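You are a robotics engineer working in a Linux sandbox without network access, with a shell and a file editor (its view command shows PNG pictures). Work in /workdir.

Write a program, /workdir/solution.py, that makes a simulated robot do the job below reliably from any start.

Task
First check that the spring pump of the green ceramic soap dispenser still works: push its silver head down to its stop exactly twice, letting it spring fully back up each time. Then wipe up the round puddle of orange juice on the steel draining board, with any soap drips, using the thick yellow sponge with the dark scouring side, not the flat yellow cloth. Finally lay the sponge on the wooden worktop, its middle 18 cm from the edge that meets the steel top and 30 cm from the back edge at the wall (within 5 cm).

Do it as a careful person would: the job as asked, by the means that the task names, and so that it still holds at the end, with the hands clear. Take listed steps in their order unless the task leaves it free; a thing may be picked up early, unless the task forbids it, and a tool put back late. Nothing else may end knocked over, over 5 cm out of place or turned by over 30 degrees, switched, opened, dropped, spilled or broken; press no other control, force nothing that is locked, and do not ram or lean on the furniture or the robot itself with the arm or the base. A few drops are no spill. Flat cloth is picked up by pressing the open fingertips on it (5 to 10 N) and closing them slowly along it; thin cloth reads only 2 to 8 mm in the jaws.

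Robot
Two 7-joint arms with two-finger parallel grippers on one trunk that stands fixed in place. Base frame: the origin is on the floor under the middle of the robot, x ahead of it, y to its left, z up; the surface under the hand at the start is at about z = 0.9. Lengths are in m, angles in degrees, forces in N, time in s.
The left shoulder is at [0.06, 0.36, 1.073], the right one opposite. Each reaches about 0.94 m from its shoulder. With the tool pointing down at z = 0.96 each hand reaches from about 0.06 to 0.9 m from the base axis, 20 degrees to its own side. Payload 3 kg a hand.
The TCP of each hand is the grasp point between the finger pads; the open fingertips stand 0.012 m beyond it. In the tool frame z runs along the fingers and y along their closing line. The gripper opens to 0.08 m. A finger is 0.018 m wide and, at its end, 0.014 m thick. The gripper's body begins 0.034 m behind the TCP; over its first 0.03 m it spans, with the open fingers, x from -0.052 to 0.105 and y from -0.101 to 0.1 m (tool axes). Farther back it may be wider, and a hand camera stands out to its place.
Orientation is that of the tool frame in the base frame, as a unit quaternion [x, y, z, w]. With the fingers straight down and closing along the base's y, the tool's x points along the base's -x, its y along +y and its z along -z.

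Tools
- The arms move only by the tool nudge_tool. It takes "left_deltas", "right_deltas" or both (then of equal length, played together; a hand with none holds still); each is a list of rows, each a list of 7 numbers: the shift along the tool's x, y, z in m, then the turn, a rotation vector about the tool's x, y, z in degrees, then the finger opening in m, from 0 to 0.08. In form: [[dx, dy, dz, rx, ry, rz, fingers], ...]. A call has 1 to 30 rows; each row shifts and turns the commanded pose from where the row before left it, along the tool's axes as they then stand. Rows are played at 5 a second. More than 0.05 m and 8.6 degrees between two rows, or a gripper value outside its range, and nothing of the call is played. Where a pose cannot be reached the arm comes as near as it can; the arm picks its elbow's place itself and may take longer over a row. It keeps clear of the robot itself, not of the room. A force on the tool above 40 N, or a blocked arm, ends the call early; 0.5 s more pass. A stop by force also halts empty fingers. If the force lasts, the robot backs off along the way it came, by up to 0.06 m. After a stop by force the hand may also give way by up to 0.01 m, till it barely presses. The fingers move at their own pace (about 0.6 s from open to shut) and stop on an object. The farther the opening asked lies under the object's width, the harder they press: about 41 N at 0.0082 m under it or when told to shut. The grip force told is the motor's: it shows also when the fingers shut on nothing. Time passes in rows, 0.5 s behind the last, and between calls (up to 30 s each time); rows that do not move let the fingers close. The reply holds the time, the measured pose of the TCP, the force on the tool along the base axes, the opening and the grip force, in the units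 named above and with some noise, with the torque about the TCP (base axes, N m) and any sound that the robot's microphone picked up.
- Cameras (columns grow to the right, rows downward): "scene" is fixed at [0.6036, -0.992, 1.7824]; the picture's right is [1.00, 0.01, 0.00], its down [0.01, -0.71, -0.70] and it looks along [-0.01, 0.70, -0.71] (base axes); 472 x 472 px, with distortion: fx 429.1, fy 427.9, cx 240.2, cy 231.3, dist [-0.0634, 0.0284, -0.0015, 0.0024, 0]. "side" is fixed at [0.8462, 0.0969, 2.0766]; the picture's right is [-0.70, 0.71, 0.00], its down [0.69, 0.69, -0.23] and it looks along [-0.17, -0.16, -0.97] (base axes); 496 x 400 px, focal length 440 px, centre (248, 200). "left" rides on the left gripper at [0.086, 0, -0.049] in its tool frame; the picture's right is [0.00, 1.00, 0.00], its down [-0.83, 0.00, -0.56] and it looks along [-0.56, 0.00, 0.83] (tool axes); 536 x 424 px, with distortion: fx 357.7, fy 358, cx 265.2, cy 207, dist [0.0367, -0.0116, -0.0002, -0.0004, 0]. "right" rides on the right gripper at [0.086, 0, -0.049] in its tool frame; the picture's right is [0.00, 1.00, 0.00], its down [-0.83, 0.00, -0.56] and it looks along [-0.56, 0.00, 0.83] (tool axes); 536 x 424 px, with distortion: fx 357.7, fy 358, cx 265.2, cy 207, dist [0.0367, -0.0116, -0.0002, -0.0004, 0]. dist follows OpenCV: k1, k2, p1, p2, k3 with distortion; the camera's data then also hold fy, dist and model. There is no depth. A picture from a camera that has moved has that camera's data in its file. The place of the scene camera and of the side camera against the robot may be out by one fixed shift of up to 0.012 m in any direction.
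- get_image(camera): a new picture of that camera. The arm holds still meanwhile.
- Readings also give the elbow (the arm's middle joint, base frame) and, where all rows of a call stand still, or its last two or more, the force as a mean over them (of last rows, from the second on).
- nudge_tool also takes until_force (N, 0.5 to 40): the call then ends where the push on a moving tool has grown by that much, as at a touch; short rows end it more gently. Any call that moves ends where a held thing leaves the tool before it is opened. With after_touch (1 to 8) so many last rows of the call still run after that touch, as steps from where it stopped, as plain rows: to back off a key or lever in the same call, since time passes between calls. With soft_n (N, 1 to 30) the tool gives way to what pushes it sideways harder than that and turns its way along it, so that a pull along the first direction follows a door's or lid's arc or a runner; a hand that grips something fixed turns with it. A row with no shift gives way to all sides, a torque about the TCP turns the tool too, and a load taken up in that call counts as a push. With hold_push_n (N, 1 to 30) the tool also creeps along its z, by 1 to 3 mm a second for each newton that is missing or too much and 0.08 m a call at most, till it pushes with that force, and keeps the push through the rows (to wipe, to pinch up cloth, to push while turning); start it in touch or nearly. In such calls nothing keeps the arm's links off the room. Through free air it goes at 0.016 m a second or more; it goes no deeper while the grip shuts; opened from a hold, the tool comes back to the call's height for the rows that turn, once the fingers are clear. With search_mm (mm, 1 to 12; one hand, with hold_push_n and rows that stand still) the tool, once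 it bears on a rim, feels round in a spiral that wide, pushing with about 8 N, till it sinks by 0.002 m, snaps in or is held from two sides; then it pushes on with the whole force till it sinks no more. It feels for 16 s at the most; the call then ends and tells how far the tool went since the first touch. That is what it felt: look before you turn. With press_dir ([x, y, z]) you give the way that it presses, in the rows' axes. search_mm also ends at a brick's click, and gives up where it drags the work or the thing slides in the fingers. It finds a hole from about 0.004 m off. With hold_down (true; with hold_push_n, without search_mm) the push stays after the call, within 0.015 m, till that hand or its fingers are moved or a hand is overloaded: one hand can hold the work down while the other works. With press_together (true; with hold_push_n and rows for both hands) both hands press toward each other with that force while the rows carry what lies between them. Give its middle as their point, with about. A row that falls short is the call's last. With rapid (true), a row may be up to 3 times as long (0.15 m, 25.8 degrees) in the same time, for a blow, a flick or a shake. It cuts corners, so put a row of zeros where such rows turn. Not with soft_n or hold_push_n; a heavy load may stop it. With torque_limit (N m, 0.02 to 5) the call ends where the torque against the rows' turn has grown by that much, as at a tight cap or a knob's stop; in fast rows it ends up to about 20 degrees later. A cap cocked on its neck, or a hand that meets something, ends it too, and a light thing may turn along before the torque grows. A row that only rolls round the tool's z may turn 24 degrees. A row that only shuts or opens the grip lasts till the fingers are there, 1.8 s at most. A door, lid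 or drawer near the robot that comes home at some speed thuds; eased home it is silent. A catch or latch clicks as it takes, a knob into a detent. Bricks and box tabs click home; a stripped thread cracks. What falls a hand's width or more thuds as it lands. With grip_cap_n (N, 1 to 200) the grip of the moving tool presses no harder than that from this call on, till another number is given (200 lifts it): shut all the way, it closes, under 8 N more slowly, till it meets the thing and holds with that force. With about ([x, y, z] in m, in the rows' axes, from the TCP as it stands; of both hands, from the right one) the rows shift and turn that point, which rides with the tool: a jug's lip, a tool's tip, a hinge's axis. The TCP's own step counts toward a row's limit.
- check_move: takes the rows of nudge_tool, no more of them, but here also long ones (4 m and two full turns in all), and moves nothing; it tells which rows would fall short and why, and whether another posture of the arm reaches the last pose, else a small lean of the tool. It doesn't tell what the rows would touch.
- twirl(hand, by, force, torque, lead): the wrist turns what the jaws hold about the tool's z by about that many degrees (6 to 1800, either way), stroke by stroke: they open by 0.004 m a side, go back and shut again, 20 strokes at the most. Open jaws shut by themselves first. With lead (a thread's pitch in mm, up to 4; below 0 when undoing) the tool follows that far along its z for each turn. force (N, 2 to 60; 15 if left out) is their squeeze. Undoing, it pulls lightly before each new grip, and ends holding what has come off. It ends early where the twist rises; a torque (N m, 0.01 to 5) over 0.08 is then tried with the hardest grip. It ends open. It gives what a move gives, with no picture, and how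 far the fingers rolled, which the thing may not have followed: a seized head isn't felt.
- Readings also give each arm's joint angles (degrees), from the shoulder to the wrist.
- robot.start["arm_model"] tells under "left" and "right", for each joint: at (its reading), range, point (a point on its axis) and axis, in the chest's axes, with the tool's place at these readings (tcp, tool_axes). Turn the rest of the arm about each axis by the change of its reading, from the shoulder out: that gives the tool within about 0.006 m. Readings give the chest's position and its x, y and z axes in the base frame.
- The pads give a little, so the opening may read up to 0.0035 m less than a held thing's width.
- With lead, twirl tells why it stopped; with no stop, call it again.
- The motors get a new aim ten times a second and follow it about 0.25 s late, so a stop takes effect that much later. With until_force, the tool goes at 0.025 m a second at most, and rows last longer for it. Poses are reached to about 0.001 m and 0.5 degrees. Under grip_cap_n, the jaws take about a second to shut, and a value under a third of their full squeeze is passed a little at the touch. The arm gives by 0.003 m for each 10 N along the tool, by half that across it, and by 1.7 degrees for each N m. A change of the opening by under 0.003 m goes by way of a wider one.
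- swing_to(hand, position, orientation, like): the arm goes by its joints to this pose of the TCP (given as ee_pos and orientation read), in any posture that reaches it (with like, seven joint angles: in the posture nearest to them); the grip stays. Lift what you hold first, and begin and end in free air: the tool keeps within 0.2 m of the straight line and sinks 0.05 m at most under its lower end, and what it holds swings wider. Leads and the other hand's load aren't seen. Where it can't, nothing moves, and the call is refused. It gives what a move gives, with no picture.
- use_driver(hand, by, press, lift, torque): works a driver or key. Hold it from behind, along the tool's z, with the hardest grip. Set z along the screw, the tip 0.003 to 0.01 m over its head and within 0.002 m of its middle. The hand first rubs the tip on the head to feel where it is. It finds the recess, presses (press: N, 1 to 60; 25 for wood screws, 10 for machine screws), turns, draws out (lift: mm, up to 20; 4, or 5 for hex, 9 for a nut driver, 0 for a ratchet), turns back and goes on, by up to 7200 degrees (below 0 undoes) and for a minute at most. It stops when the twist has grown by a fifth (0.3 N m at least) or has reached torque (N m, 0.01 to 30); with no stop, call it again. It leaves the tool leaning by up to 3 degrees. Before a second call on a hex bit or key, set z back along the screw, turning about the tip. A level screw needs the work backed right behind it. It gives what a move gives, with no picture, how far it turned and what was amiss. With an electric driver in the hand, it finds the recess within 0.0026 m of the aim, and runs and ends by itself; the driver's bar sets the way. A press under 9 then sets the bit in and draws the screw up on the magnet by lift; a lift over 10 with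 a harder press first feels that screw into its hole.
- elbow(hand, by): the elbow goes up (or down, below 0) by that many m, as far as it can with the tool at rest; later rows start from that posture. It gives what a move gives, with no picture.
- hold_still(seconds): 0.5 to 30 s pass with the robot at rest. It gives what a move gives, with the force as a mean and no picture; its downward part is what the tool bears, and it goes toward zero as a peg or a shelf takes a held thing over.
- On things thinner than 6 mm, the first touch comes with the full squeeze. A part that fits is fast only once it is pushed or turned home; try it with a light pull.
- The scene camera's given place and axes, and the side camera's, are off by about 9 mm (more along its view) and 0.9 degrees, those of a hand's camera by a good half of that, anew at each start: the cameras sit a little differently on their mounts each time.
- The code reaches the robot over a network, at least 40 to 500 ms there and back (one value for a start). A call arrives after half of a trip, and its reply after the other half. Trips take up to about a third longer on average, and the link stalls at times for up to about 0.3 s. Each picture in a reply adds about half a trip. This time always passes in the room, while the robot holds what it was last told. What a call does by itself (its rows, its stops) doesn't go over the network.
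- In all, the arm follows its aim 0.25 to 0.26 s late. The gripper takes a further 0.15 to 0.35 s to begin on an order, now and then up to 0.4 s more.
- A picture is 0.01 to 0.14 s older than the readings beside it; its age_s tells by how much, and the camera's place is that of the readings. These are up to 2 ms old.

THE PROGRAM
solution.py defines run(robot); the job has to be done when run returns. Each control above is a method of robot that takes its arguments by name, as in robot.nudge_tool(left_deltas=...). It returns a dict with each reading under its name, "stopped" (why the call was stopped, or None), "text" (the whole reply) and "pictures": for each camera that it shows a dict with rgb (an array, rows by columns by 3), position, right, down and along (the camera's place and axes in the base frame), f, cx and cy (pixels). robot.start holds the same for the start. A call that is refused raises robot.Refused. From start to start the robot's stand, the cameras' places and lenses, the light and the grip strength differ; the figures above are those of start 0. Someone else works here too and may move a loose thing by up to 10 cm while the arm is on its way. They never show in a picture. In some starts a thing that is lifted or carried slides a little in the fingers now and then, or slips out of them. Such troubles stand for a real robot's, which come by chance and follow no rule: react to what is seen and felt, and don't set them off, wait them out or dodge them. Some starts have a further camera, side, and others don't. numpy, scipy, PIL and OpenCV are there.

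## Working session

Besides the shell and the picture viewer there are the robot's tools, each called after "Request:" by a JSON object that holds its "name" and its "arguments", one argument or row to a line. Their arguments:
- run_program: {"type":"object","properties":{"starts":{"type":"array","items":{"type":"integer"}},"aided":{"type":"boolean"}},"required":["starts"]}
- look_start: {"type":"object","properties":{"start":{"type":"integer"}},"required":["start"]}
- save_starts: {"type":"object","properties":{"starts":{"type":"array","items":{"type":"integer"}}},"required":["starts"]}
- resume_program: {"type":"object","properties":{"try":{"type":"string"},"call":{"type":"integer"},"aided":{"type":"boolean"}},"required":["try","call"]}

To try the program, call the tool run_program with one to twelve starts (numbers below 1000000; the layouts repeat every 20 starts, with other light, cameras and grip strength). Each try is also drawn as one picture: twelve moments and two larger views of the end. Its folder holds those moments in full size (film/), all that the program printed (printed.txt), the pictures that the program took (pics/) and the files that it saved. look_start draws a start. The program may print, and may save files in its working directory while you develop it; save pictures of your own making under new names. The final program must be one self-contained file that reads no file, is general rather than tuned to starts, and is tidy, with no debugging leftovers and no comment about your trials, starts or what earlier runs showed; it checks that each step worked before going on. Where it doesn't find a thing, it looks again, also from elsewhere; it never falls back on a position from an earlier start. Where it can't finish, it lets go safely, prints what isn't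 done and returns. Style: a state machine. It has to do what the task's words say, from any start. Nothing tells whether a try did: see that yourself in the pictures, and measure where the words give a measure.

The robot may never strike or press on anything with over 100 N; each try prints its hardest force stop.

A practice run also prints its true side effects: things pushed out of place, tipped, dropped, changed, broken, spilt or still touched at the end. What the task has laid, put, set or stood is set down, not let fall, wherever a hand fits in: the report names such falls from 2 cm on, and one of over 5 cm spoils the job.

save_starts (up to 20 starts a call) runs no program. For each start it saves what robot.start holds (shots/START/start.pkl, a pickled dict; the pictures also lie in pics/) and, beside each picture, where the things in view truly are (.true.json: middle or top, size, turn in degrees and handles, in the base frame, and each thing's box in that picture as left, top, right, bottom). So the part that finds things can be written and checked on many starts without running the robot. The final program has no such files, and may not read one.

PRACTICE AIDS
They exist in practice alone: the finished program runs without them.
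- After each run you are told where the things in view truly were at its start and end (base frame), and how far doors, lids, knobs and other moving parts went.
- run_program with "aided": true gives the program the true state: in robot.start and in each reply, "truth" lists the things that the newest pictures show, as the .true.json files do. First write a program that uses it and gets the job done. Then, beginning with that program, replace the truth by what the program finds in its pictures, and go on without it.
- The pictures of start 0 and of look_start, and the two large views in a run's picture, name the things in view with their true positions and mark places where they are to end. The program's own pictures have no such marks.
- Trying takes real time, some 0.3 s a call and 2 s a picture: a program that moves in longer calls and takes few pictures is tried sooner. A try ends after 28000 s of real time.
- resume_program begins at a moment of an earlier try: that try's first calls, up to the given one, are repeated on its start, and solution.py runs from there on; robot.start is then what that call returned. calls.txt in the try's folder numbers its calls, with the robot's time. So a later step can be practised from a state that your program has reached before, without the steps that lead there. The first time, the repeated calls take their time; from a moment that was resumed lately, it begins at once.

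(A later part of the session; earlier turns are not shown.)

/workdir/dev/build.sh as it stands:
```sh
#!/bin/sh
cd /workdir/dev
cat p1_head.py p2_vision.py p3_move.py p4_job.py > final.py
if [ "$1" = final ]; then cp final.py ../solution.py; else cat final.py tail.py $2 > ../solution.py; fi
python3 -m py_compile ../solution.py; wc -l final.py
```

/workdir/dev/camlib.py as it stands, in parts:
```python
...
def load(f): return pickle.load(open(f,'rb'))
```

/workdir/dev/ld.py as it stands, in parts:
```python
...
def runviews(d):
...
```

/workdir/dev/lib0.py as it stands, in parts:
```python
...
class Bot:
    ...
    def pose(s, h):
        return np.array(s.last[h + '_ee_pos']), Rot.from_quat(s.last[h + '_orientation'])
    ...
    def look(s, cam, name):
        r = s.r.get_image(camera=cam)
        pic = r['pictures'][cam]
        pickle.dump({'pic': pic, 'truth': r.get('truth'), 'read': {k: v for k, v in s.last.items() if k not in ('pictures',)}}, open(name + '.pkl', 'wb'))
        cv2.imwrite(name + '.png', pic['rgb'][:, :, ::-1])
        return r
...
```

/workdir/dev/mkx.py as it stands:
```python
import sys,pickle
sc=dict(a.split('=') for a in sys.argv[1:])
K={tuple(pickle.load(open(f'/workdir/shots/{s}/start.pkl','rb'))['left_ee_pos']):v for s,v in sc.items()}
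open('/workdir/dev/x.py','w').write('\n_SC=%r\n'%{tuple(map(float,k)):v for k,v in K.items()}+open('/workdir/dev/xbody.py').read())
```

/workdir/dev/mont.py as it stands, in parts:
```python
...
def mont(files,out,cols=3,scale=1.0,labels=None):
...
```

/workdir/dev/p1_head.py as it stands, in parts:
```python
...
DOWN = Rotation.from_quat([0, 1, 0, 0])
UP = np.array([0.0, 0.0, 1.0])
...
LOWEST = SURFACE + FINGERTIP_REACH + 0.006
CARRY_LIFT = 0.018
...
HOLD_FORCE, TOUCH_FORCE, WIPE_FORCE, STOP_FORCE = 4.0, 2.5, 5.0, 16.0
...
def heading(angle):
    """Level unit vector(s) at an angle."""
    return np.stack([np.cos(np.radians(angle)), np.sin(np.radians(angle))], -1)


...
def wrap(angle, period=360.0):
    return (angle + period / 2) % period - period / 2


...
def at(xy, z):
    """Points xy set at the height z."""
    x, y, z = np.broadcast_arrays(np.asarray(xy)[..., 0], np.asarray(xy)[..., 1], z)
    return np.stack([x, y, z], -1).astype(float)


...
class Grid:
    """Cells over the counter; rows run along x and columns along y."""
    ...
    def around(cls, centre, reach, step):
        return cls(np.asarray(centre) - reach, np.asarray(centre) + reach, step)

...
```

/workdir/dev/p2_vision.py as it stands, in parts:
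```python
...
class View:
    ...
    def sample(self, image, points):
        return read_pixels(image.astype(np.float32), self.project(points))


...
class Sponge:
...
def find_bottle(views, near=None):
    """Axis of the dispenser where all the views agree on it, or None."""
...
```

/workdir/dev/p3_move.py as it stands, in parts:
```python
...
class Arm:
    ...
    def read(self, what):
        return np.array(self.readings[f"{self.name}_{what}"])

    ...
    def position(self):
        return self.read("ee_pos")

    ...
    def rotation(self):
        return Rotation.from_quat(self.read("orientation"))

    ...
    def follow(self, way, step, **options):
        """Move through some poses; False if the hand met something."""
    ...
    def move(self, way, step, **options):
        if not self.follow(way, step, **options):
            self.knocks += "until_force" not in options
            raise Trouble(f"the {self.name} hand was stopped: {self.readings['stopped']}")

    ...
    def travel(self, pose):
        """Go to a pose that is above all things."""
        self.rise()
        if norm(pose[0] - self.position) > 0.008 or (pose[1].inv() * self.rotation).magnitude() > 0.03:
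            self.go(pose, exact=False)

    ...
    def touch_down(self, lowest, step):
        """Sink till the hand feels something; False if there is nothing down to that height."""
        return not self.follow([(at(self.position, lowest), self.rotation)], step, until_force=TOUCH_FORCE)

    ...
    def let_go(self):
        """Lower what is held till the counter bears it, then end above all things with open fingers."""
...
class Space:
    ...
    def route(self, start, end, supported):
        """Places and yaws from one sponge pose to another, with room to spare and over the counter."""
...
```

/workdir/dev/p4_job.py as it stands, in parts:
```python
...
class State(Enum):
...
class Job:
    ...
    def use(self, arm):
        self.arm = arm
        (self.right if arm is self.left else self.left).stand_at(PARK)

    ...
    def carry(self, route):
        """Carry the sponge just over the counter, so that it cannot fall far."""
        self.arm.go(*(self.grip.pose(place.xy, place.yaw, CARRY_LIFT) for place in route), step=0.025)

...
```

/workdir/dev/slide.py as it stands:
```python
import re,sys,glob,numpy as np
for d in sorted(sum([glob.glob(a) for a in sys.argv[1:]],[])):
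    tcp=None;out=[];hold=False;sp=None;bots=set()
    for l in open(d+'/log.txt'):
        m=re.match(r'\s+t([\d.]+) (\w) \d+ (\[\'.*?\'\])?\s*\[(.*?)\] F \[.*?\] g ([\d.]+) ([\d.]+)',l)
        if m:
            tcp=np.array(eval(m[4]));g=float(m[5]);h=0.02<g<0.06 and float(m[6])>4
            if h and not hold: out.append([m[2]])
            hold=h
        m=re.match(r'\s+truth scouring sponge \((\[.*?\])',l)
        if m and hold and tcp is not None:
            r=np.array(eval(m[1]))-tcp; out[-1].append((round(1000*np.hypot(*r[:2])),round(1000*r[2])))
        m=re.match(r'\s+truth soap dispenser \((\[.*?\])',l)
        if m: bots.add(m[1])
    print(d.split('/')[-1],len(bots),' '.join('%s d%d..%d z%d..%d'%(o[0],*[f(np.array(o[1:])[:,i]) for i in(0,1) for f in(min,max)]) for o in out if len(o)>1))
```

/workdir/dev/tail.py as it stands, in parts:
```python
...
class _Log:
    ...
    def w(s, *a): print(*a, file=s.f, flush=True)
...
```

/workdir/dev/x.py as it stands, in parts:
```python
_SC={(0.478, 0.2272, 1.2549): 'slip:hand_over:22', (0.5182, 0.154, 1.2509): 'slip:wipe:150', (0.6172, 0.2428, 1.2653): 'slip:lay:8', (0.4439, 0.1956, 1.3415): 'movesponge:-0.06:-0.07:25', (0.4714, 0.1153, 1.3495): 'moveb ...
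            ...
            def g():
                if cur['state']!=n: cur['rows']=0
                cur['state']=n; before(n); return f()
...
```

View /workdir/view/m.png

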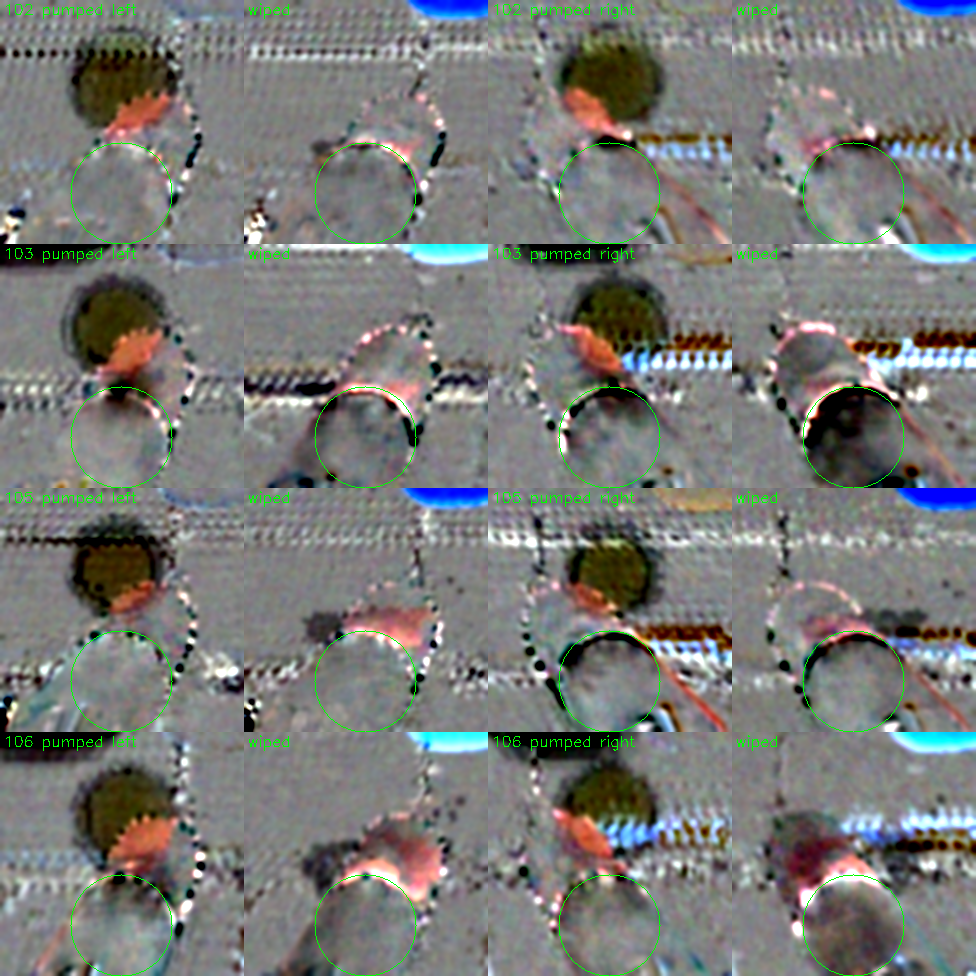

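```bash
cd /workdir/dev; cp xbody.py xbody_fault.py; cat > xbody.py <<'E'
_FINAL_LOOK=False
def _experiment(job, L):
    p0=np.array(L.start['left_ee_pos']); name=_SC[min(_SC,key=lambda k:norm(p0-k))]; print('scenario',name)
    S={}
    def shot(tag):
        a=job.right; job.use(a); a.let_go()
        if 'b' not in S: S['b']=job.dispenser.xy.copy()
        P=(at(S['b']+(-0.08,0),1.125),DOWN); a.travel(P)
        for _ in range(2): a.move([P]*3,0.01)
        V=[a.look() for _ in range(3)]; v=V[0]; g=Grid.around(S['b']+(-0.05,0),0.08,0.0007)
        rgb=np.mean([w.picture['rgb'].astype(np.float32) for w in V],0)
        np.save(tag+'.npy',np.stack([v.sample(rgb[...,c],at(g.xy,0.897)) for c in(2,1,0)],-1))
    sv=job.survey; n={'s':0}
    def survey():
        r=sv(); n['s']+=1
        if n['s']==1: shot('s0')
        if n['s']==2: shot('s1')
        return r
    job.survey=survey
    ow=job.wipe
    def wipe():
        if len(job.wet)!=1 or name=='A':
            r=ow(); job.right.look(); return r
        a=job.arm; b=job.dispenser.xy; y0=wrap(job.dispenser.spout-180); D0=0.086
        def P(D,t,dy=0): return Sponge(b-D*heading(y0+dy)+t*heading(y0+dy+90),y0+dy)
        def arc(dy): return P(max(0.081,D0-0.076*(1-np.cos(np.radians(dy)))),0,dy)
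        R,Lf=-0.084,0.065
        def lane(D): return [[P(D,R)],[P(D,Lf)],[P(D,R)]]
        if name=='B': W=lane(D0)+lane(D0+0.022)+lane(D0)
        if name=='D': W=lane(D0)+lane(D0+0.022)+[[arc(30)],[arc(d) for d in range(25,-31,-5)],[arc(d) for d in range(-25,31,5)],[P(D0+0.03,0,30)]]
        if name=='E': W=[[P(D0,0)],[P(D0,0)]*8,[P(D0+0.05,0)]]+lane(D0+0.022)+lane(D0)
        if name=='F': W=[[arc(45)],[arc(d) for d in range(40,-36,-5)],[arc(d) for d in range(-30,46,5)]]+lane(D0+0.022)+[[arc(45)],[arc(d) for d in range(40,-36,-5)],[arc(d) for d in range(-30,46,5)],[P(D0+0.03,0,45)]]
        job.carry(job.route(W[0][0])); a.touch_down(LOWEST,0.002)
        for st in W[1:]:
            way=[(at(p,a.position[2]),r) for p,r in(job.grip.pose(s.xy,s.yaw) for s in st)]
            a.follow([a.pose]*3+way+way[-1:]*2,0.01,hold_push_n=WIPE_FORCE,press_dir=a.rotation.inv().apply(-UP).tolist())
        job.wet.pop(0); e=W[-1][-1]; a.move([job.grip.pose(e.xy,e.yaw,CARRY_LIFT)],0.008); a.look()
        return State.WIPE
    job.wipe=wipe
    og=job.grasp
    def grasp():
        r=og()
        if job.arm is job.right: job.right.look()
        return r
    job.grasp=grasp
    of=job.finish
    def finish(): of(); shot('s2')
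    job.finish=finish
E
cat > soap3.py <<'E'
import sys,glob,cv2,numpy as np
sys.path.insert(0,'/workdir/dev'); from mont import mont
def diff(A,B,gain=2000):
    A,B=np.log(A+5).astype(np.float32),np.log(B+5).astype(np.float32)
    _,M=cv2.findTransformECC(B[...,1],A[...,1],np.eye(2,3,dtype=np.float32),cv2.MOTION_TRANSLATION,(3,60,1e-6),None,5)
    A=cv2.warpAffine(A,M,A.shape[1::-1],flags=cv2.INTER_LINEAR|cv2.WARP_INVERSE_MAP,borderMode=cv2.BORDER_REPLICATE)
    D=cv2.GaussianBlur(B-A,(0,0),1.2); D-=np.median(D,(0,1))
    im=np.clip(128+D*gain,0,255).astype(np.uint8); cv2.circle(im,(114,186),51,(0,255,0),1); return im
ims=[];lab=[]
for d in sorted(sum([glob.glob(a) for a in sys.argv[1:]],[])):
    S=[np.load(f'{d}/s{k}.npy') for k in range(3)]
    ims+=[diff(S[0],S[1]),diff(S[0],S[2])]; lab+=[d.split('start')[-1]+' '+open(d+'/printed.txt').readline().split()[-1]+' pumped','wiped']
mont(ims,'/workdir/view/m.png',min(len(ims),6),1,lab)
E
python3 mkx.py 107=A 108=B 109=D 110=E 111=F; sh build.sh dev x.py
```

```text
1010 final.py
```

Request:
{"name": "run_program", "arguments": {
  "starts": [107,108,109,110,111],
  "aided": true
}}

```text
start 107: the program ran to its end; ended at 219 s after 110 calls; force stops 0; side effects: none; picture: runs/013_start107/film.png
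truly, at the start (base frame, m): soap pump middle [0.53, -0.03, 1.053], slid to -0.0 (shut 0.0, open 0.016); scouring sponge middle [0.807, 0.153, 0.924]; narrow wooden worktop top [0.57, -0.48, 0.9], turned -90.0 degrees; tumbler middle [0.47, -0.41, 0.946], turned -90.0 degrees; glass cleaner spray trigger middle [0.818, -0.578, 1.125], turned to -0.0 degrees (shut 0.0, open 20.0); soap dispenser middle [0.545, -0.03, 0.96], turned -90.0 degrees; dish brush middle [0.61, -0.51, 0.92], turned -78.0 degrees; mug middle [0.43, -0.57, 0.947], turned 150.0 degrees; sink plug middle [0.825, -0.325, 0.915], turned -90.0 degrees; tap spout middle [0.698, 0.498, 1.173], turned to 35.1 degrees (shut 35.0, open -45.0)
truly, at the end (base frame, m): soap pump middle [0.53, -0.03, 1.053], slid to -0.0 (shut 0.0, open 0.016); scouring sponge middle [0.608, -0.315, 0.921]; narrow wooden worktop top [0.57, -0.48, 0.9], turned -90.0 degrees; soap dispenser middle [0.545, -0.03, 0.96], turned -90.0 degrees; sponge cloth middle [0.747, 0.129, 0.899]; power button middle [0.281, -0.164, 0.79], slid to -0.0 (shut 0.0, open 0.002); tap spout middle [0.698, 0.498, 1.173], turned to 35.1 degrees (shut 35.0, open -45.0); tumbler middle [0.47, -0.41, 0.946], turned -90.0 degrees
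truly, parts that move: soap pump slides from 0 (shut) to 16 (open) mm: -0 at the start, -0 to 16 on the way, -0 at the end; glass cleaner spray trigger turns from 0 (shut) to 20 (open) degrees: -0 at the start, -0 to -0 on the way, -0 at the end; tap spout turns from 35 (shut) to -45 (open) degrees: 35.1 at the start, 35.1 to 35.1 on the way, 35.1 at the end; power button slides from 0 (shut) to 2 (open) mm: -0 at the start, -0 to -0 on the way, -0 at the end; tap lever turns from 0 (shut) to 32 (open) degrees: 0 at the start, 0 to 0 on the way, 0 at the end; tap mixer knob turns from 0 (shut) to 60 (open) degrees: 0 at the start, 0 to 0 on the way, 0 at the end
scenario A
The sponge lies 0.166 m from the steel and 0.303 m from the wall.
Done.

start 108: the program ran to its end; ended at 235 s after 111 calls; force stops 0; side effects: none; picture: runs/013_start108/film.png
truly, at the start (base frame, m): soap pump middle [0.53, 0.02, 1.053], slid to -0.0 (shut 0.0, open 0.016); scouring sponge middle [0.807, 0.203, 0.924]; narrow wooden worktop top [0.57, -0.43, 0.9], turned -90.0 degrees; tap spout middle [0.698, 0.548, 1.173], turned to 35.1 degrees (shut 35.0, open -45.0); bottle cap middle [0.813, 0.514, 1.07], turned -43.0 degrees; soap dispenser middle [0.545, 0.02, 0.96], turned -90.0 degrees; sponge cloth middle [0.747, 0.179, 0.899]
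truly, at the end (base frame, m): soap pump middle [0.53, 0.02, 1.053], slid to -0.0 (shut 0.0, open 0.016); scouring sponge middle [0.602, -0.264, 0.921]; narrow wooden worktop top [0.57, -0.43, 0.9], turned -90.0 degrees; soap dispenser middle [0.545, 0.02, 0.96], turned -90.0 degrees; sponge cloth middle [0.748, 0.18, 0.899]; tumbler middle [0.47, -0.36, 0.946], turned -90.0 degrees; tap spout middle [0.698, 0.548, 1.173], turned to 35.1 degrees (shut 35.0, open -45.0)
truly, parts that move: soap pump slides from 0 (shut) to 16 (open) mm: -0 at the start, -0 to 16 on the way, -0 at the end; tap spout turns from 35 (shut) to -45 (open) degrees: 35.1 at the start, 35.1 to 35.1 on the way, 35.1 at the end; tap mixer knob turns from 0 (shut) to 60 (open) degrees: 0 at the start, 0 to 0 on the way, 0 at the end
scenario B
The sponge lies 0.171 m from the steel and 0.299 m from the wall.
Done.

start 109: the program ran to its end; ended at 251 s after 113 calls; force stops 0; side effects: none; picture: runs/013_start109/film.png
truly, at the start (base frame, m): soap pump middle [0.58, 0.02, 1.053], slid to -0.0 (shut 0.0, open 0.016); scouring sponge middle [0.857, 0.203, 0.924]; narrow wooden worktop top [0.62, -0.43, 0.9], turned -90.0 degrees; tumbler middle [0.52, -0.36, 0.946], turned -90.0 degrees; tap spout middle [0.748, 0.548, 1.173], turned to 35.1 degrees (shut 35.0, open -45.0); soap dispenser middle [0.595, 0.02, 0.96], turned -90.0 degrees
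truly, at the end (base frame, m): soap pump middle [0.58, 0.02, 1.053], slid to -0.0 (shut 0.0, open 0.016); scouring sponge middle [0.662, -0.263, 0.921]; narrow wooden worktop top [0.62, -0.43, 0.9], turned -90.0 degrees; soap dispenser middle [0.595, 0.02, 0.96], turned -90.0 degrees; sponge cloth middle [0.797, 0.18, 0.899]; tumbler middle [0.52, -0.36, 0.946], turned -90.0 degrees
truly, parts that move: soap pump slides from 0 (shut) to 16 (open) mm: -0 at the start, -0 to 16 on the way, -0 at the end; tap spout turns from 35 (shut) to -45 (open) degrees: 35.1 at the start, 35.1 to 35.1 on the way, 35.1 at the end; glass cleaner spray trigger turns from 0 (shut) to 20 (open) degrees: -0 at the start, -0 to -0 on the way, -0 at the end
scenario D
The sponge lies 0.168 m from the steel and 0.300 m from the wall.
Done.

start 110: the program ran to its end; ended at 257 s after 110 calls; force stops 0; side effects: none; picture: runs/013_start110/film.png
truly, at the start (base frame, m): soap pump middle [0.53, -0.03, 1.053], slid to -0.0 (shut 0.0, open 0.016); scouring sponge middle [0.807, 0.153, 0.924]; narrow wooden worktop top [0.57, -0.48, 0.9], turned -90.0 degrees; soap dispenser middle [0.545, -0.03, 0.96], turned -90.0 degrees; tap spout middle [0.698, 0.498, 1.173], turned to 35.1 degrees (shut 35.0, open -45.0)
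truly, at the end (base frame, m): soap pump middle [0.53, -0.03, 1.053], slid to -0.0 (shut 0.0, open 0.016); scouring sponge middle [0.602, -0.311, 0.921]; narrow wooden worktop top [0.57, -0.48, 0.9], turned -90.0 degrees; soap dispenser middle [0.545, -0.03, 0.96], turned -90.0 degrees; sponge cloth middle [0.748, 0.13, 0.899]; tap spout middle [0.698, 0.498, 1.173], turned to 35.1 degrees (shut 35.0, open -45.0); tumbler middle [0.47, -0.41, 0.946], turned -90.0 degrees
truly, parts that move: soap pump slides from 0 (shut) to 16 (open) mm: -0 at the start, -0 to 16 on the way, -0 at the end; tap spout turns from 35 (shut) to -45 (open) degrees: 35.1 at the start, 35.1 to 35.1 on the way, 35.1 at the end
scenario E
The sponge lies 0.160 m from the steel and 0.301 m from the wall.
Done.

start 111: the program ran to its end; ended at 255 s after 113 calls; force stops 0; side effects: none; picture: runs/013_start111/film.png
truly, at the start (base frame, m): soap pump middle [0.53, 0.02, 1.053], slid to -0.0 (shut 0.0, open 0.016); scouring sponge middle [0.807, 0.203, 0.924]; narrow wooden worktop top [0.57, -0.43, 0.9], turned -90.0 degrees; soap dispenser middle [0.545, 0.02, 0.96], turned -90.0 degrees; tap spout middle [0.698, 0.548, 1.173], turned to 35.1 degrees (shut 35.0, open -45.0)
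truly, at the end (base frame, m): soap pump middle [0.53, 0.02, 1.053], slid to -0.0 (shut 0.0, open 0.016); scouring sponge middle [0.594, -0.264, 0.921]; narrow wooden worktop top [0.57, -0.43, 0.9], turned -90.0 degrees; soap dispenser middle [0.545, 0.02, 0.96], turned -90.0 degrees; sponge cloth middle [0.747, 0.18, 0.899]; tap spout middle [0.698, 0.548, 1.173], turned to 35.1 degrees (shut 35.0, open -45.0); tumbler middle [0.47, -0.36, 0.946], turned -90.0 degrees
truly, parts that move: soap pump slides from 0 (shut) to 16 (open) mm: -0 at the start, -0 to 16 on the way, -0 at the end; tap spout turns from 35 (shut) to -45 (open) degrees: 35.1 at the start, 35.1 to 35.1 on the way, 35.1 at the end; glass cleaner spray trigger turns from 0 (shut) to 20 (open) degrees: -0 at the start, -0 to -0 on the way, -0 at the end
scenario F
The sponge lies 0.163 m from the steel and 0.302 m from the wall.
Done.
```

```bash
cd /workdir/dev; python3 soap3.py '/workdir/runs/013*'; sed -n '/^PUSH/,/^FEEL/p' ../runs/013_start107/log.txt | head -18 | cut -c1-110; python3 slide.py '/workdir/runs/013*'
```

```text
PUSH
  look right 7
  t19.8 r 9  [0.5465, -0.0312, 1.0723] F [-0.67, -0.78, 4.62] g 0.0001 31.7 J [11, 7, 24, 110, -3, 63, 36] 
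      truth soap pump ([0.53, -0.03, 1.051], 0.0019, None) 
  t22.1 r 9  [0.5461, -0.031, 1.0697] F [0.51, -1.72, 5.95] g 0.0001 31.4 J [11, 7, 24, 110, -3, 63, 36] 
      truth soap pump ([0.53, -0.03, 1.048], 0.0045, None) 
  t24.5 r 9  [0.546, -0.0312, 1.0656] F [1.83, 0.38, 8.39] g 0.0001 31.0 J [11, 7, 24, 111, -4, 62, 37] 
      truth soap pump ([0.529, -0.03, 1.044], 0.0085, None) 
  t26.9 r 9  [0.5463, -0.0308, 1.0625] F [0.29, -1.74, 9.55] g 0.0001 31.0 J [11, 8, 24, 111, -4, 62, 37] 
      truth soap pump ([0.53, -0.03, 1.041], 0.0115, None) 
  t29.2 r 9  [0.5464, -0.0308, 1.0592] F [-1.58, -1.21, 11.3] g 0.0001 30.7 J [11, 8, 24, 111, -4, 62, 37] 
      truth soap pump ([0.53, -0.03, 1.038], 0.015, None) 
  t31.6 r 9  [0.5465, -0.0307, 1.0581] F [-3.03, -2.3, 15.09] g 0.0001 31.1 J [11, 8, 24, 111, -4, 61, 37] 
      truth soap pump ([0.53, -0.03, 1.037], 0.016, None) 
  t34.0 r 9  [0.5467, -0.0303, 1.0581] F [-3.64, -5.0, 24.41] g 0.0001 30.5 J [11, 8, 24, 111, -4, 61, 37] 
      truth soap pump ([0.53, -0.029, 1.037], 0.016, None) 
  t36.2 r 8  [0.5457, -0.0318, 1.08] F [-0.9, 0.6, 0.2] g 0.0001 31.2 J [11, 7, 24, 109, -3, 65, 36] 
      truth soap pump ([0.53, -0.03, 1.053], -0.0, None) 
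013_start107 1 l d4..5 z-14..-11 r d4..7 z-11..-6 r d5..6 z-10..-9
013_start108 1 l d4..5 z-14..-11 r d5..7 z-9..-4 r d6..7 z-8..-7
013_start109 1 l d6..7 z-15..-12 r d4..7 z-14..-10 r d6..7 z-14..-13
013_start110 1 l d7..8 z-15..-11 r d5..7 z-9..-5 r d6..7 z-10..-8
013_start111 1 l d4..5 z-14..-11 r d6..9 z-9..-5 r d8..8 z-10..-8
```

View /workdir/view/m.png

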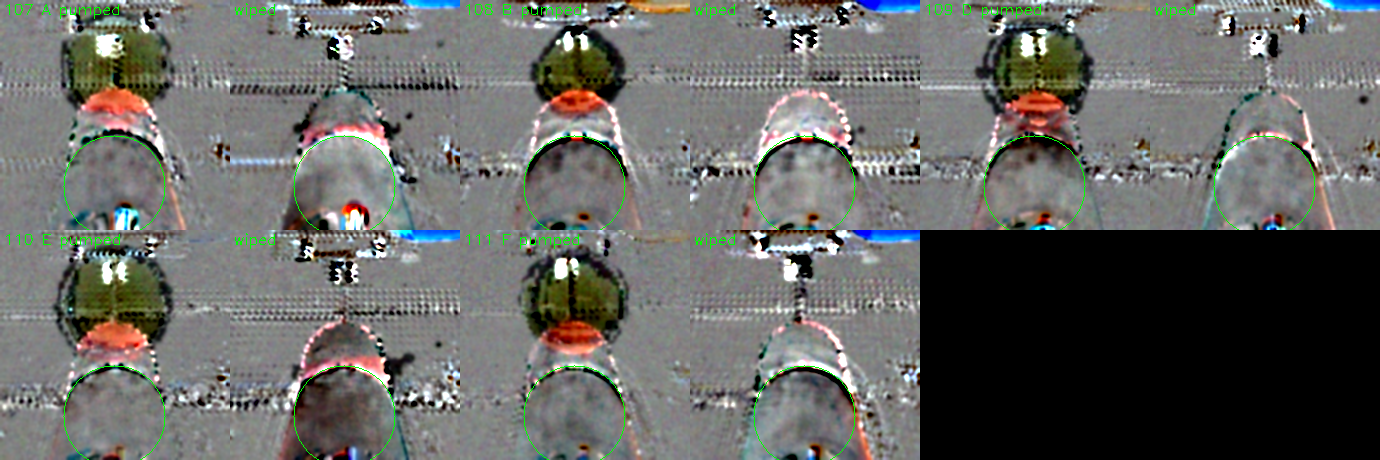

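```bash
cd /workdir/dev; cat > soap4.py <<'E'
import sys
__name__='x'
exec(open('/workdir/dev/soap2.py').read().split("ims=[]")[0])
ims=[];lab=[]
for d in sorted(sum([glob.glob(a) for a in sys.argv[1:]],[])):
    V=[(n,h,v) for n,h,v,T in runviews(d)]
    b=find_bottle([V[0][2],V[1][2]]); g=Grid(b+(-0.24,-0.11),b+(0.0,0.21),0.001)
    L=[v for n,h,v in V if h=='left' and norm(v.origin-V[0][2].origin)<0.01]
    ims.append(diff(L[0],L[-1],g,2000,1.3)); lab.append(d.split('start')[-1])
mont(ims,'/workdir/view/m.png',4,1,lab)
E
python3 soap4.py '/workdir/runs/012*'
```

```text
(no output)
```

View /workdir/view/m.png

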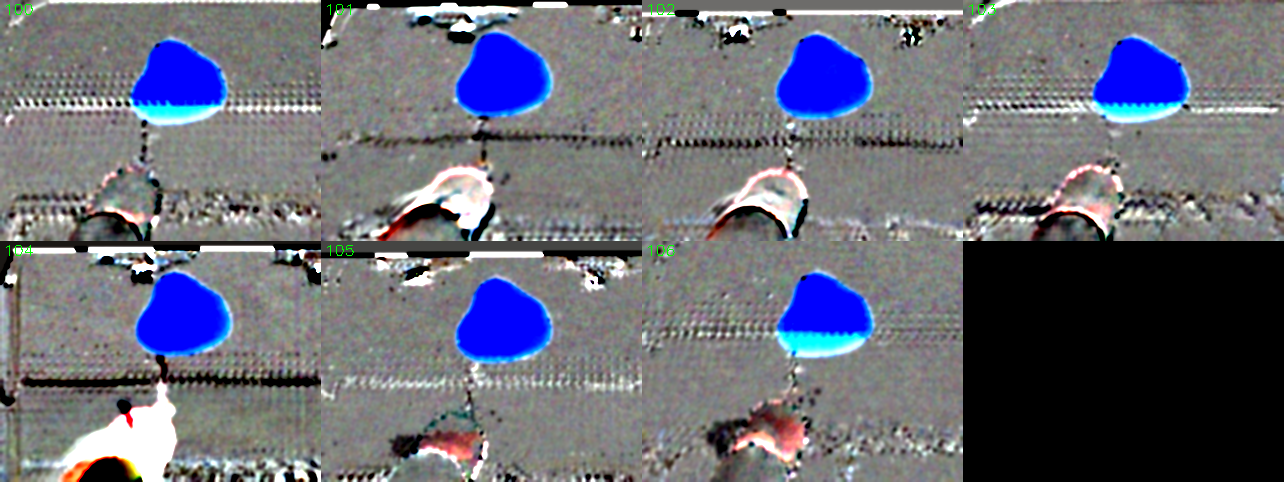

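```bash
cd /workdir/dev; ls; cat build.sh; cat p1_head.py; cat p3_move.py
```

```text
build.sh
camlib.py
col.py
e1.py
e2.py
e3.py
e4.py
f1.py
f2.py
f3.py
fake.py
final.py
fing.py
ld.py
lib0.py
mkx.py
mont.py
p1_head.py
p2_old.py
p2_vision.py
p3_move.py
p4_job.py
slide.py
soap.py
soap2.py
soap3.py
soap4.py
sv.py
tail.py
td.py
tp.py
ts.py
tv.py
x.py
xbody.py
xbody_fault.py
#!/bin/sh
cd /workdir/dev
cat p1_head.py p2_vision.py p3_move.py p4_job.py > final.py
if [ "$1" = final ]; then cp final.py ../solution.py; else cat final.py tail.py $2 > ../solution.py; fi
python3 -m py_compile ../solution.py; wc -l final.py
"""Test the soap pump twice, wipe the draining board, lay the sponge on the worktop.

The job runs as a state machine (class Job). Every place is measured with the hand
cameras; the constants only describe the robot and the sizes and looks of the things.
Lengths are in metres, angles in degrees, forces in newtons.
"""
from collections import Counter
from dataclasses import dataclass
from enum import Enum, auto
from itertools import product

import cv2
import numpy as np
from numpy.linalg import norm
from scipy import ndimage, sparse, stats
from scipy.sparse.csgraph import dijkstra
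from scipy.spatial import ConvexHull
from scipy.spatial.transform import Rotation

# The task
STROKES = 2
FROM_SEAM, FROM_WALL = 0.18, 0.30

# The things; heights count from SURFACE
SURFACE = 0.9
SPONGE_LENGTH, SPONGE_WIDTH, SPONGE_HEIGHT = 0.088, 0.065, 0.044
SCOURER_HEIGHT = 0.039
BOTTLE_RADIUS, BOTTLE_HEIGHT = 0.036, 0.13
HEAD_HEIGHT, HEAD_RADIUS = 0.162, 0.013
SPOUT_HEIGHT, SPOUT_LENGTH, SPOUT_RADIUS = 0.153, 0.076, 0.004
DRIP_RADIUS = 0.044
RIM_WIDTH, BOARD_WIDTH, SEAM_TO_TAP = 0.035, 0.35, 0.53

# The robot
OPEN = 0.08
FINGERTIP_REACH = 0.012
SHOULDER = np.array([0.06, 0.36, 1.073])
ARM_LENGTH, WRIST_BACK, WRIST_ASIDE = 0.715, 0.21, 0.088
HAND_SECTION = np.array([(-0.052, 0.101), (0.052, 0.101), (0.105, 0.045),
                         (0.105, -0.045), (0.052, -0.101), (-0.052, -0.101)])
HAND_BACK = 0.034
DOWN = Rotation.from_quat([0, 1, 0, 0])
UP = np.array([0.0, 0.0, 1.0])

# The way of working; LOOKOUTS and PARK are the left hand's and are mirrored for the right
LOOKOUTS = ((0.36, 0.18, 1.33), (0.28, 0.26, 1.40), (0.32, 0.17, 1.43))
PARK = (0.32, 0.46, 1.35)
ABOVE_ALL = SURFACE + HEAD_HEIGHT + 0.053
LOWEST = SURFACE + FINGERTIP_REACH + 0.006
CARRY_LIFT = 0.018
SQUEEZE = 0.026
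HOLD_FORCE, TOUCH_FORCE, WIPE_FORCE, STOP_FORCE = 4.0, 2.5, 5.0, 16.0
MAX_VISITS, MAX_KNOCKS = 12, 2


# ---------------------------------------------------------------- geometry

def heading(angle):
    """Level unit vector(s) at an angle."""
    return np.stack([np.cos(np.radians(angle)), np.sin(np.radians(angle))], -1)


def bearing(vector):
    return np.degrees(np.arctan2(vector[..., 1], vector[..., 0]))


def wrap(angle, period=360.0):
    return (angle + period / 2) % period - period / 2


def level_axes(yaw):
    """Rows: the level unit vectors ahead and to the left at this yaw."""
    return heading(np.array([yaw, yaw + 90]))


def turn(yaw):
    return Rotation.from_rotvec(np.radians(yaw) * UP)


def lean(direction, angle):
    """Rotation that tips an upright thing toward a level direction."""
    return Rotation.from_rotvec(np.radians(angle) * np.cross(UP, at(direction, 0)))


def at(xy, z):
    """Points xy set at the height z."""
    x, y, z = np.broadcast_arrays(np.asarray(xy)[..., 0], np.asarray(xy)[..., 1], z)
    return np.stack([x, y, z], -1).astype(float)


def disc(radius):
    return cv2.getStructuringElement(cv2.MORPH_ELLIPSE, (2 * radius + 1, 2 * radius + 1))


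def opened(mask, radius):
    return cv2.morphologyEx(mask.astype(np.uint8), cv2.MORPH_OPEN, disc(radius)) > 0


def closed(mask, radius):
    return cv2.morphologyEx(mask.astype(np.uint8), cv2.MORPH_CLOSE, disc(radius)) > 0


def largest(mask):
    labels, count = ndimage.label(mask)
    return labels == 1 + np.argmax(np.bincount(labels.ravel())[1:]) if count else mask


def convex(mask):
    hull = np.zeros(mask.shape, np.uint8)
    cv2.fillConvexPoly(hull, cv2.convexHull(cv2.findNonZero(mask.astype(np.uint8))), 1)
    return hull > 0


class Grid:
    """Cells over the counter; rows run along x and columns along y."""

    def __init__(self, low, high, step):
        self.low, self.step = np.asarray(low, float), step
        axes = [np.arange(a, b + step / 2, step) for a, b in zip(low, high)]
        self.xy = np.stack(np.meshgrid(*axes, indexing="ij"), -1)

    @classmethod
    def around(cls, centre, reach, step):
        return cls(np.asarray(centre) - reach, np.asarray(centre) + reach, step)

    def best(self, score):
        return self.xy[np.unravel_index(np.argmax(score), score.shape)]

    def cells(self, xy):
        index = np.rint((np.asarray(xy) - self.low) / self.step).astype(int)
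        index = np.clip(index, 0, np.array(self.xy.shape[:2]) - 1)
        return index[..., 0], index[..., 1]

    def spanned_by(self, xy):
        """Mask of the convex area between some points."""
        mask = np.zeros(self.xy.shape[:2], bool)
        mask[self.cells(xy)] = True
        return convex(mask)

    def distance_to(self, mask):
        return ndimage.distance_transform_edt(~mask) * self.step if mask.any() else np.ones(mask.shape)

    def values(self, field, xy):
        """Bilinear values of a field at points shaped (..., n, 2)."""
        index = ((xy - self.low) / self.step).astype(np.float32).reshape(-1, xy.shape[-2], 2)
        return cv2.remap(field.astype(np.float32), index[..., 1], index[..., 0], cv2.INTER_LINEAR,
                         borderMode=cv2.BORDER_REPLICATE).reshape(xy.shape[:-1])


COUNTER = Grid((0.2, -0.7), (1.1, 0.5), 0.004)
SEARCH = Grid((0.2, -0.7), (1.1, 0.5), 0.007)
PLACES = Grid((0.26, -0.6), (0.98, 0.36), 0.016)
YAWS = np.arange(-165, 166, 15)



# ---------------------------------------------------------------- moving

class Trouble(Exception):
    """A step did not work; the job lets go, looks round and tries again."""


class Arm:
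    """One arm with its gripper and hand camera. A pose is a TCP position and a rotation."""

    def __init__(self, robot, name, readings):
        self.robot, self.name, self.readings = robot, name, readings
        self.side = 1 if name == "left" else -1
        self.shoulder = SHOULDER * (1, self.side, 1)
        self.opening = OPEN
        self.holding = False
        self.calibration = None
        self.knocks = 0

    def read(self, what):
        return np.array(self.readings[f"{self.name}_{what}"])

    @property
    def position(self):
        return self.read("ee_pos")

    @property
    def rotation(self):
        return Rotation.from_quat(self.read("orientation"))

    @property
    def pose(self):
        return self.position, self.rotation

    def twist(self, xy, yaw):
        """How far the last joint would stand from the middle of its range."""
        return np.abs(self.side * (bearing(xy - self.shoulder[:2]) - yaw) - 45)

    def spare_reach(self, pose):
        fingers = pose[1].apply(UP)
        span = self.shoulder - pose[0] + WRIST_BACK * fingers
        return ARM_LENGTH - np.hypot(span @ fingers, norm(np.cross(span, fingers), axis=-1) - WRIST_ASIDE)

    def look(self):
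        picture = self.robot.get_image(camera=self.name)["pictures"][self.name]
        if self.calibration is None:
            shift, match = mounting_error(picture)
            self.calibration = (shift if match > 0.5 else np.zeros(3)), neutral_colour(picture)
        inner = self.read("finger_gap") / 2
        finger = np.array([(x, inner + y, z) for x in (-0.013, 0.013)
                           for y, z in ((-0.003, 0.014), (0.018, 0.014), (-0.003, -0.04), (0.04, -0.04))])
        fingers = [self.position + self.rotation.apply(finger * (1, side, 1)) for side in (-1, 1)]
        return View(picture, *self.calibration, fingers)

    def rows(self, way, step):
        """Rows that lead through some poses; a pose given again makes a row that stands still."""
        (position, rotation), rows = self.pose, []
        for target, aim in way:
            twist = (rotation.inv() * aim).as_rotvec()
            count = int(max(norm(target - position) / step, np.degrees(norm(twist)) / 8)) + 1
            for i in range(count):
                axes = rotation * Rotation.from_rotvec(twist * i / count)
                row = np.append(axes.inv().apply(target - position), np.degrees(twist)) / count
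                rows.append([*row.round(7).tolist(), self.opening])
            position, rotation = target, aim
        return rows

    def play(self, rows, **options):
        """Play rows and tell why they were stopped, or None."""
        for first in range(0, len(rows), 30):
            reply = self.robot.nudge_tool(**{f"{self.name}_deltas": rows[first:first + 30]}, **options)
            self.readings.update(reply)
            if self.holding and self.read("gripper_force") < HOLD_FORCE:
                self.holding = False
                raise Trouble("the sponge is not in the fingers")
            if reply["stopped"]:
                return reply["stopped"]
        return None

    def follow(self, way, step, **options):
        """Move through some poses; False if the hand met something."""
        for _ in range(MAX_VISITS):
            stopped = self.play(self.rows(way, step), **options)
            if not stopped or "left the tool" not in stopped:
                return not stopped
            # The grip force says that the sponge is still there, so go on from the nearest pose.
            way = way[np.argmin([norm(position - self.position) + 0.1 * (rotation.inv() * self.rotation).magnitude()
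                                 for position, rotation in way]):]
        raise Trouble("the sponge keeps slipping")

    def move(self, way, step, **options):
        if not self.follow(way, step, **options):
            self.knocks += "until_force" not in options
            raise Trouble(f"the {self.name} hand was stopped: {self.readings['stopped']}")

    def go(self, *way, step=0.045, exact=True, **options):
        """Move through some poses and make sure of the last."""
        self.move(way, step, **options)
        if exact and 0.002 < norm(way[-1][0] - self.position) < 0.02:
            self.move(way[-1:], step, **options)
        if norm(way[-1][0] - self.position) > 0.02:
            raise Trouble(f"the {self.name} hand fell short")

    def rise(self):
        """Back out along the fingers, which sweeps no new room, to above all things."""
        if self.position[2] < ABOVE_ALL - 0.01:
            self.move([backed_off(self.pose)], 0.02)

    def travel(self, pose):
        """Go to a pose that is above all things."""
        self.rise()
        if norm(pose[0] - self.position) > 0.008 or (pose[1].inv() * self.rotation).magnitude() > 0.03:
            self.go(pose, exact=False)

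    def stand_at(self, place):
        self.travel((np.multiply(place, (1, self.side, 1)), DOWN))

    def set_fingers(self, opening):
        self.opening = opening
        self.follow([self.pose] * 5, 0.01)

    def touch_down(self, lowest, step):
        """Sink till the hand feels something; False if there is nothing down to that height."""
        return not self.follow([(at(self.position, lowest), self.rotation)], step, until_force=TOUCH_FORCE)

    def meets_stop(self):
        """Press on by a little, slowly so that a hard stop gives no blow, and tell whether one is met."""
        before = self.position
        if not self.follow([(before - 0.004 * UP, self.rotation)] * 4, 0.0007):
            return True
        return self.read("mean force")[2] > STOP_FORCE and before[2] - self.position[2] < 0.002

    def take(self):
        self.set_fingers(SQUEEZE)
        self.holding = True
        self.move([(self.position + CARRY_LIFT * UP, self.rotation)], 0.006)

    def let_go(self):
        """Lower what is held till the counter bears it, then end above all things with open fingers."""
        if self.holding:
            self.touch_down(LOWEST, 0.002)
            self.holding = False
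        if self.opening == SQUEEZE:
            self.set_fingers(OPEN)
        self.rise()
        if self.opening != OPEN:
            self.set_fingers(OPEN)


def backed_off(pose, height=ABOVE_ALL):
    """A pose drawn back along its fingers up to a height."""
    position, rotation = pose
    fingers = rotation.apply(UP)
    return position + fingers * (height - position[..., 2:]) / fingers[2], rotation


# ---------------------------------------------------------------- planning

@dataclass(eq=False)
class Grip:
    """The hand's pose against a sponge whose long side has the heading 0."""
    offset: np.ndarray      # from the middle of the sponge's underside
    rotation: Rotation

    @classmethod
    def leaning(cls, direction, angle, height, depth):
        """Fingers that lean toward a direction and point at the sponge's middle, a depth beyond the TCP."""
        rotation = lean(direction, angle) * DOWN
        return cls(at(-depth * rotation.apply(UP)[:2], height), rotation)

    def pose(self, xy, yaw, lift=0.0):
        return at(xy, SURFACE + lift) + turn(yaw).apply(self.offset), turn(yaw) * self.rotation

    def sponge(self, arm):
        """Where the sponge is while the arm holds it in this grip."""
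        yaw = bearing((arm.rotation * self.rotation.inv()).apply([1, 0, 0]))
        return Sponge((arm.position - turn(yaw).apply(self.offset))[:2], yaw)

    def footprints(self, lift):
        """Level points that outline hand and sponge beside the bottle, and at the height of the spout."""
        edges = at(HAND_SECTION[:, None], -np.arange(HAND_BACK, 0.35, 0.002)).reshape(-1, 3)
        points = self.offset + self.rotation.apply(edges) + lift * UP
        low = points[points[:, 2] < BOTTLE_HEIGHT, :2]
        high = points[np.abs(points[:, 2] - SPOUT_HEIGHT) < 0.012, :2]
        return outline(np.vstack([low, Sponge(np.zeros(2), 0).corners()])), outline(high)


# Leaning away from the sponge's front end lets that end pass under the spout.
WIPING_GRIP = Grip.leaning((-1, 0), 23, 0.030, 0.02)


def outline(points):
    """Points on and inside the convex hull of some level points."""
    hull = points[ConvexHull(points).vertices]
    hull = np.vstack([hull, hull[0]])
    length = np.append(0, np.cumsum(norm(np.diff(hull, axis=0), axis=1)))
    rim = np.column_stack([np.interp(np.linspace(0, length[-1], 60), length, hull[:, i]) for i in (0, 1)])
    return np.vstack([rim, (rim[::4] + rim.mean(0)) / 2, rim.mean(0)])


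class Room:
    """Distances from the cells of COUNTER to all that a hand must keep clear of."""

    def __init__(self, top, dispenser):
        things = np.min([COUNTER.distance_to(top.clutter) - 0.005, top.from_wall(COUNTER.xy) + 0.012,
                         top.from_seam(COUNTER.xy) + SEAM_TO_TAP], 0)
        relative, spout = COUNTER.xy - dispenser.xy, heading(dispenser.spout)
        to_axis = norm(relative, axis=-1)
        to_spout = norm(relative - np.clip(relative @ spout, 0, SPOUT_LENGTH)[..., None] * spout, axis=-1)
        self.layers = (np.minimum(things, to_axis - BOTTLE_RADIUS),
                       np.min([things, to_axis - HEAD_RADIUS, to_spout - SPOUT_RADIUS], 0))


class Space:
    """The room as it is for one arm that holds the sponge in one grip at one height."""

    def __init__(self, room, arm, grip, lift=0.0):
        self.arm, self.grip = arm, grip
        self.layers = list(zip(room.layers, grip.footprints(lift)))

    def clearance(self, xy, yaw):
        """Room to spare with the sponge at each xy; the ends of the arm's range count as walls."""
        gaps = [COUNTER.values(field, xy[..., None, :] + points @ level_axes(yaw)).min(-1)
                for field, points in self.layers]
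        pose = self.grip.pose(xy, yaw)
        limits = [self.arm.spare_reach(pose), self.arm.spare_reach(backed_off(pose)),
                  0.004 * (152 - self.arm.twist(xy, yaw))]
        return np.min(gaps + limits, 0)

    def route(self, start, end, supported):
        """Places and yaws from one sponge pose to another, with room to spare and over the counter."""
        clearance = np.stack([self.clearance(PLACES.xy, yaw) for yaw in YAWS], -1)
        cost = 1 + (np.maximum(0.045 - clearance, 0) / 0.01) ** 3 + 10 * ~supported[COUNTER.cells(PLACES.xy)][..., None]
        ends = [(*PLACES.cells(pose.xy), np.argmin(np.abs(YAWS - pose.yaw))) for pose in (start, end)]
        rows, columns, turns = cheapest_path(cost, *ends)
        way = np.column_stack([PLACES.xy[rows, columns], YAWS[turns]])
        first, last = np.append(start.xy, start.yaw), np.append(end.xy, end.yaw)
        way = ndimage.gaussian_filter1d(np.vstack([first, way[1:-1], last]), 1.0, axis=0, mode="nearest")
        way[0], way[-1] = first, last
        gaps = [self.clearance(point[:2], point[2]) for point in way]
        if min(gaps) < min(gaps[0], gaps[-1], 0.008) - 0.005:
            raise Trouble("there is no free way for the sponge")
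        return [Sponge(point[:2], point[2]) for point in way[1:]]

    def lanes(self, patch, yaw):
        """Strokes across a wet patch at one yaw, and how far the sponge's front end gets beyond the patch."""
        axes = level_axes(yaw)
        local = COUNTER.xy[patch] @ axes.T
        (rear, right), (front, left) = local.min(0), local.max(0)
        across = np.linspace(right - SPONGE_WIDTH / 2 - 0.008, left + 0.015, 16)
        first = min(rear - 0.018 + SPONGE_LENGTH / 2, front - 0.025 - SPONGE_LENGTH / 2)
        ahead = np.arange(first, front + 0.018 - SPONGE_LENGTH / 2, 0.001)
        places = np.stack(np.meshgrid(ahead, across, indexing="ij"), -1) @ axes
        free = int(np.cumprod(self.clearance(places, yaw).min(1) > 0.006).sum())
        if free == 0:
            return [], -np.inf
        lanes = np.linspace(0, free - 1, 2 + free // 60).astype(int)
        way = [places[lane, end] for lane in lanes for end in (0, -1, 0)] + [places[0, 0]]
        return way, ahead[free - 1] + SPONGE_LENGTH / 2 - front


def cheapest_path(cost, start, end):
    """Indices of the cheapest chain of neighbouring cells through an array of costs."""
    index = np.arange(cost.size).reshape(cost.shape)
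    tails, heads, weights = [], [], []
    for move in product((-1, 0, 1), repeat=cost.ndim):
        if move > (0,) * cost.ndim:
            tail = tuple(slice(max(-m, 0), n - max(m, 0)) for m, n in zip(move, cost.shape))
            head = tuple(slice(max(m, 0), n - max(-m, 0)) for m, n in zip(move, cost.shape))
            tails.append(index[tail].ravel())
            heads.append(index[head].ravel())
            weights.append(norm(move) * (cost[tail] + cost[head]).ravel())
    graph = sparse.csr_matrix((np.concatenate(weights), (np.concatenate(tails), np.concatenate(heads))),
                              (cost.size, cost.size))
    _, toward_end = dijkstra(graph, directed=False, indices=index[end], return_predecessors=True)
    chain = [index[start]]
    while chain[-1] != index[end]:
        chain.append(toward_end[chain[-1]])
    return np.unravel_index(chain, cost.shape)
```

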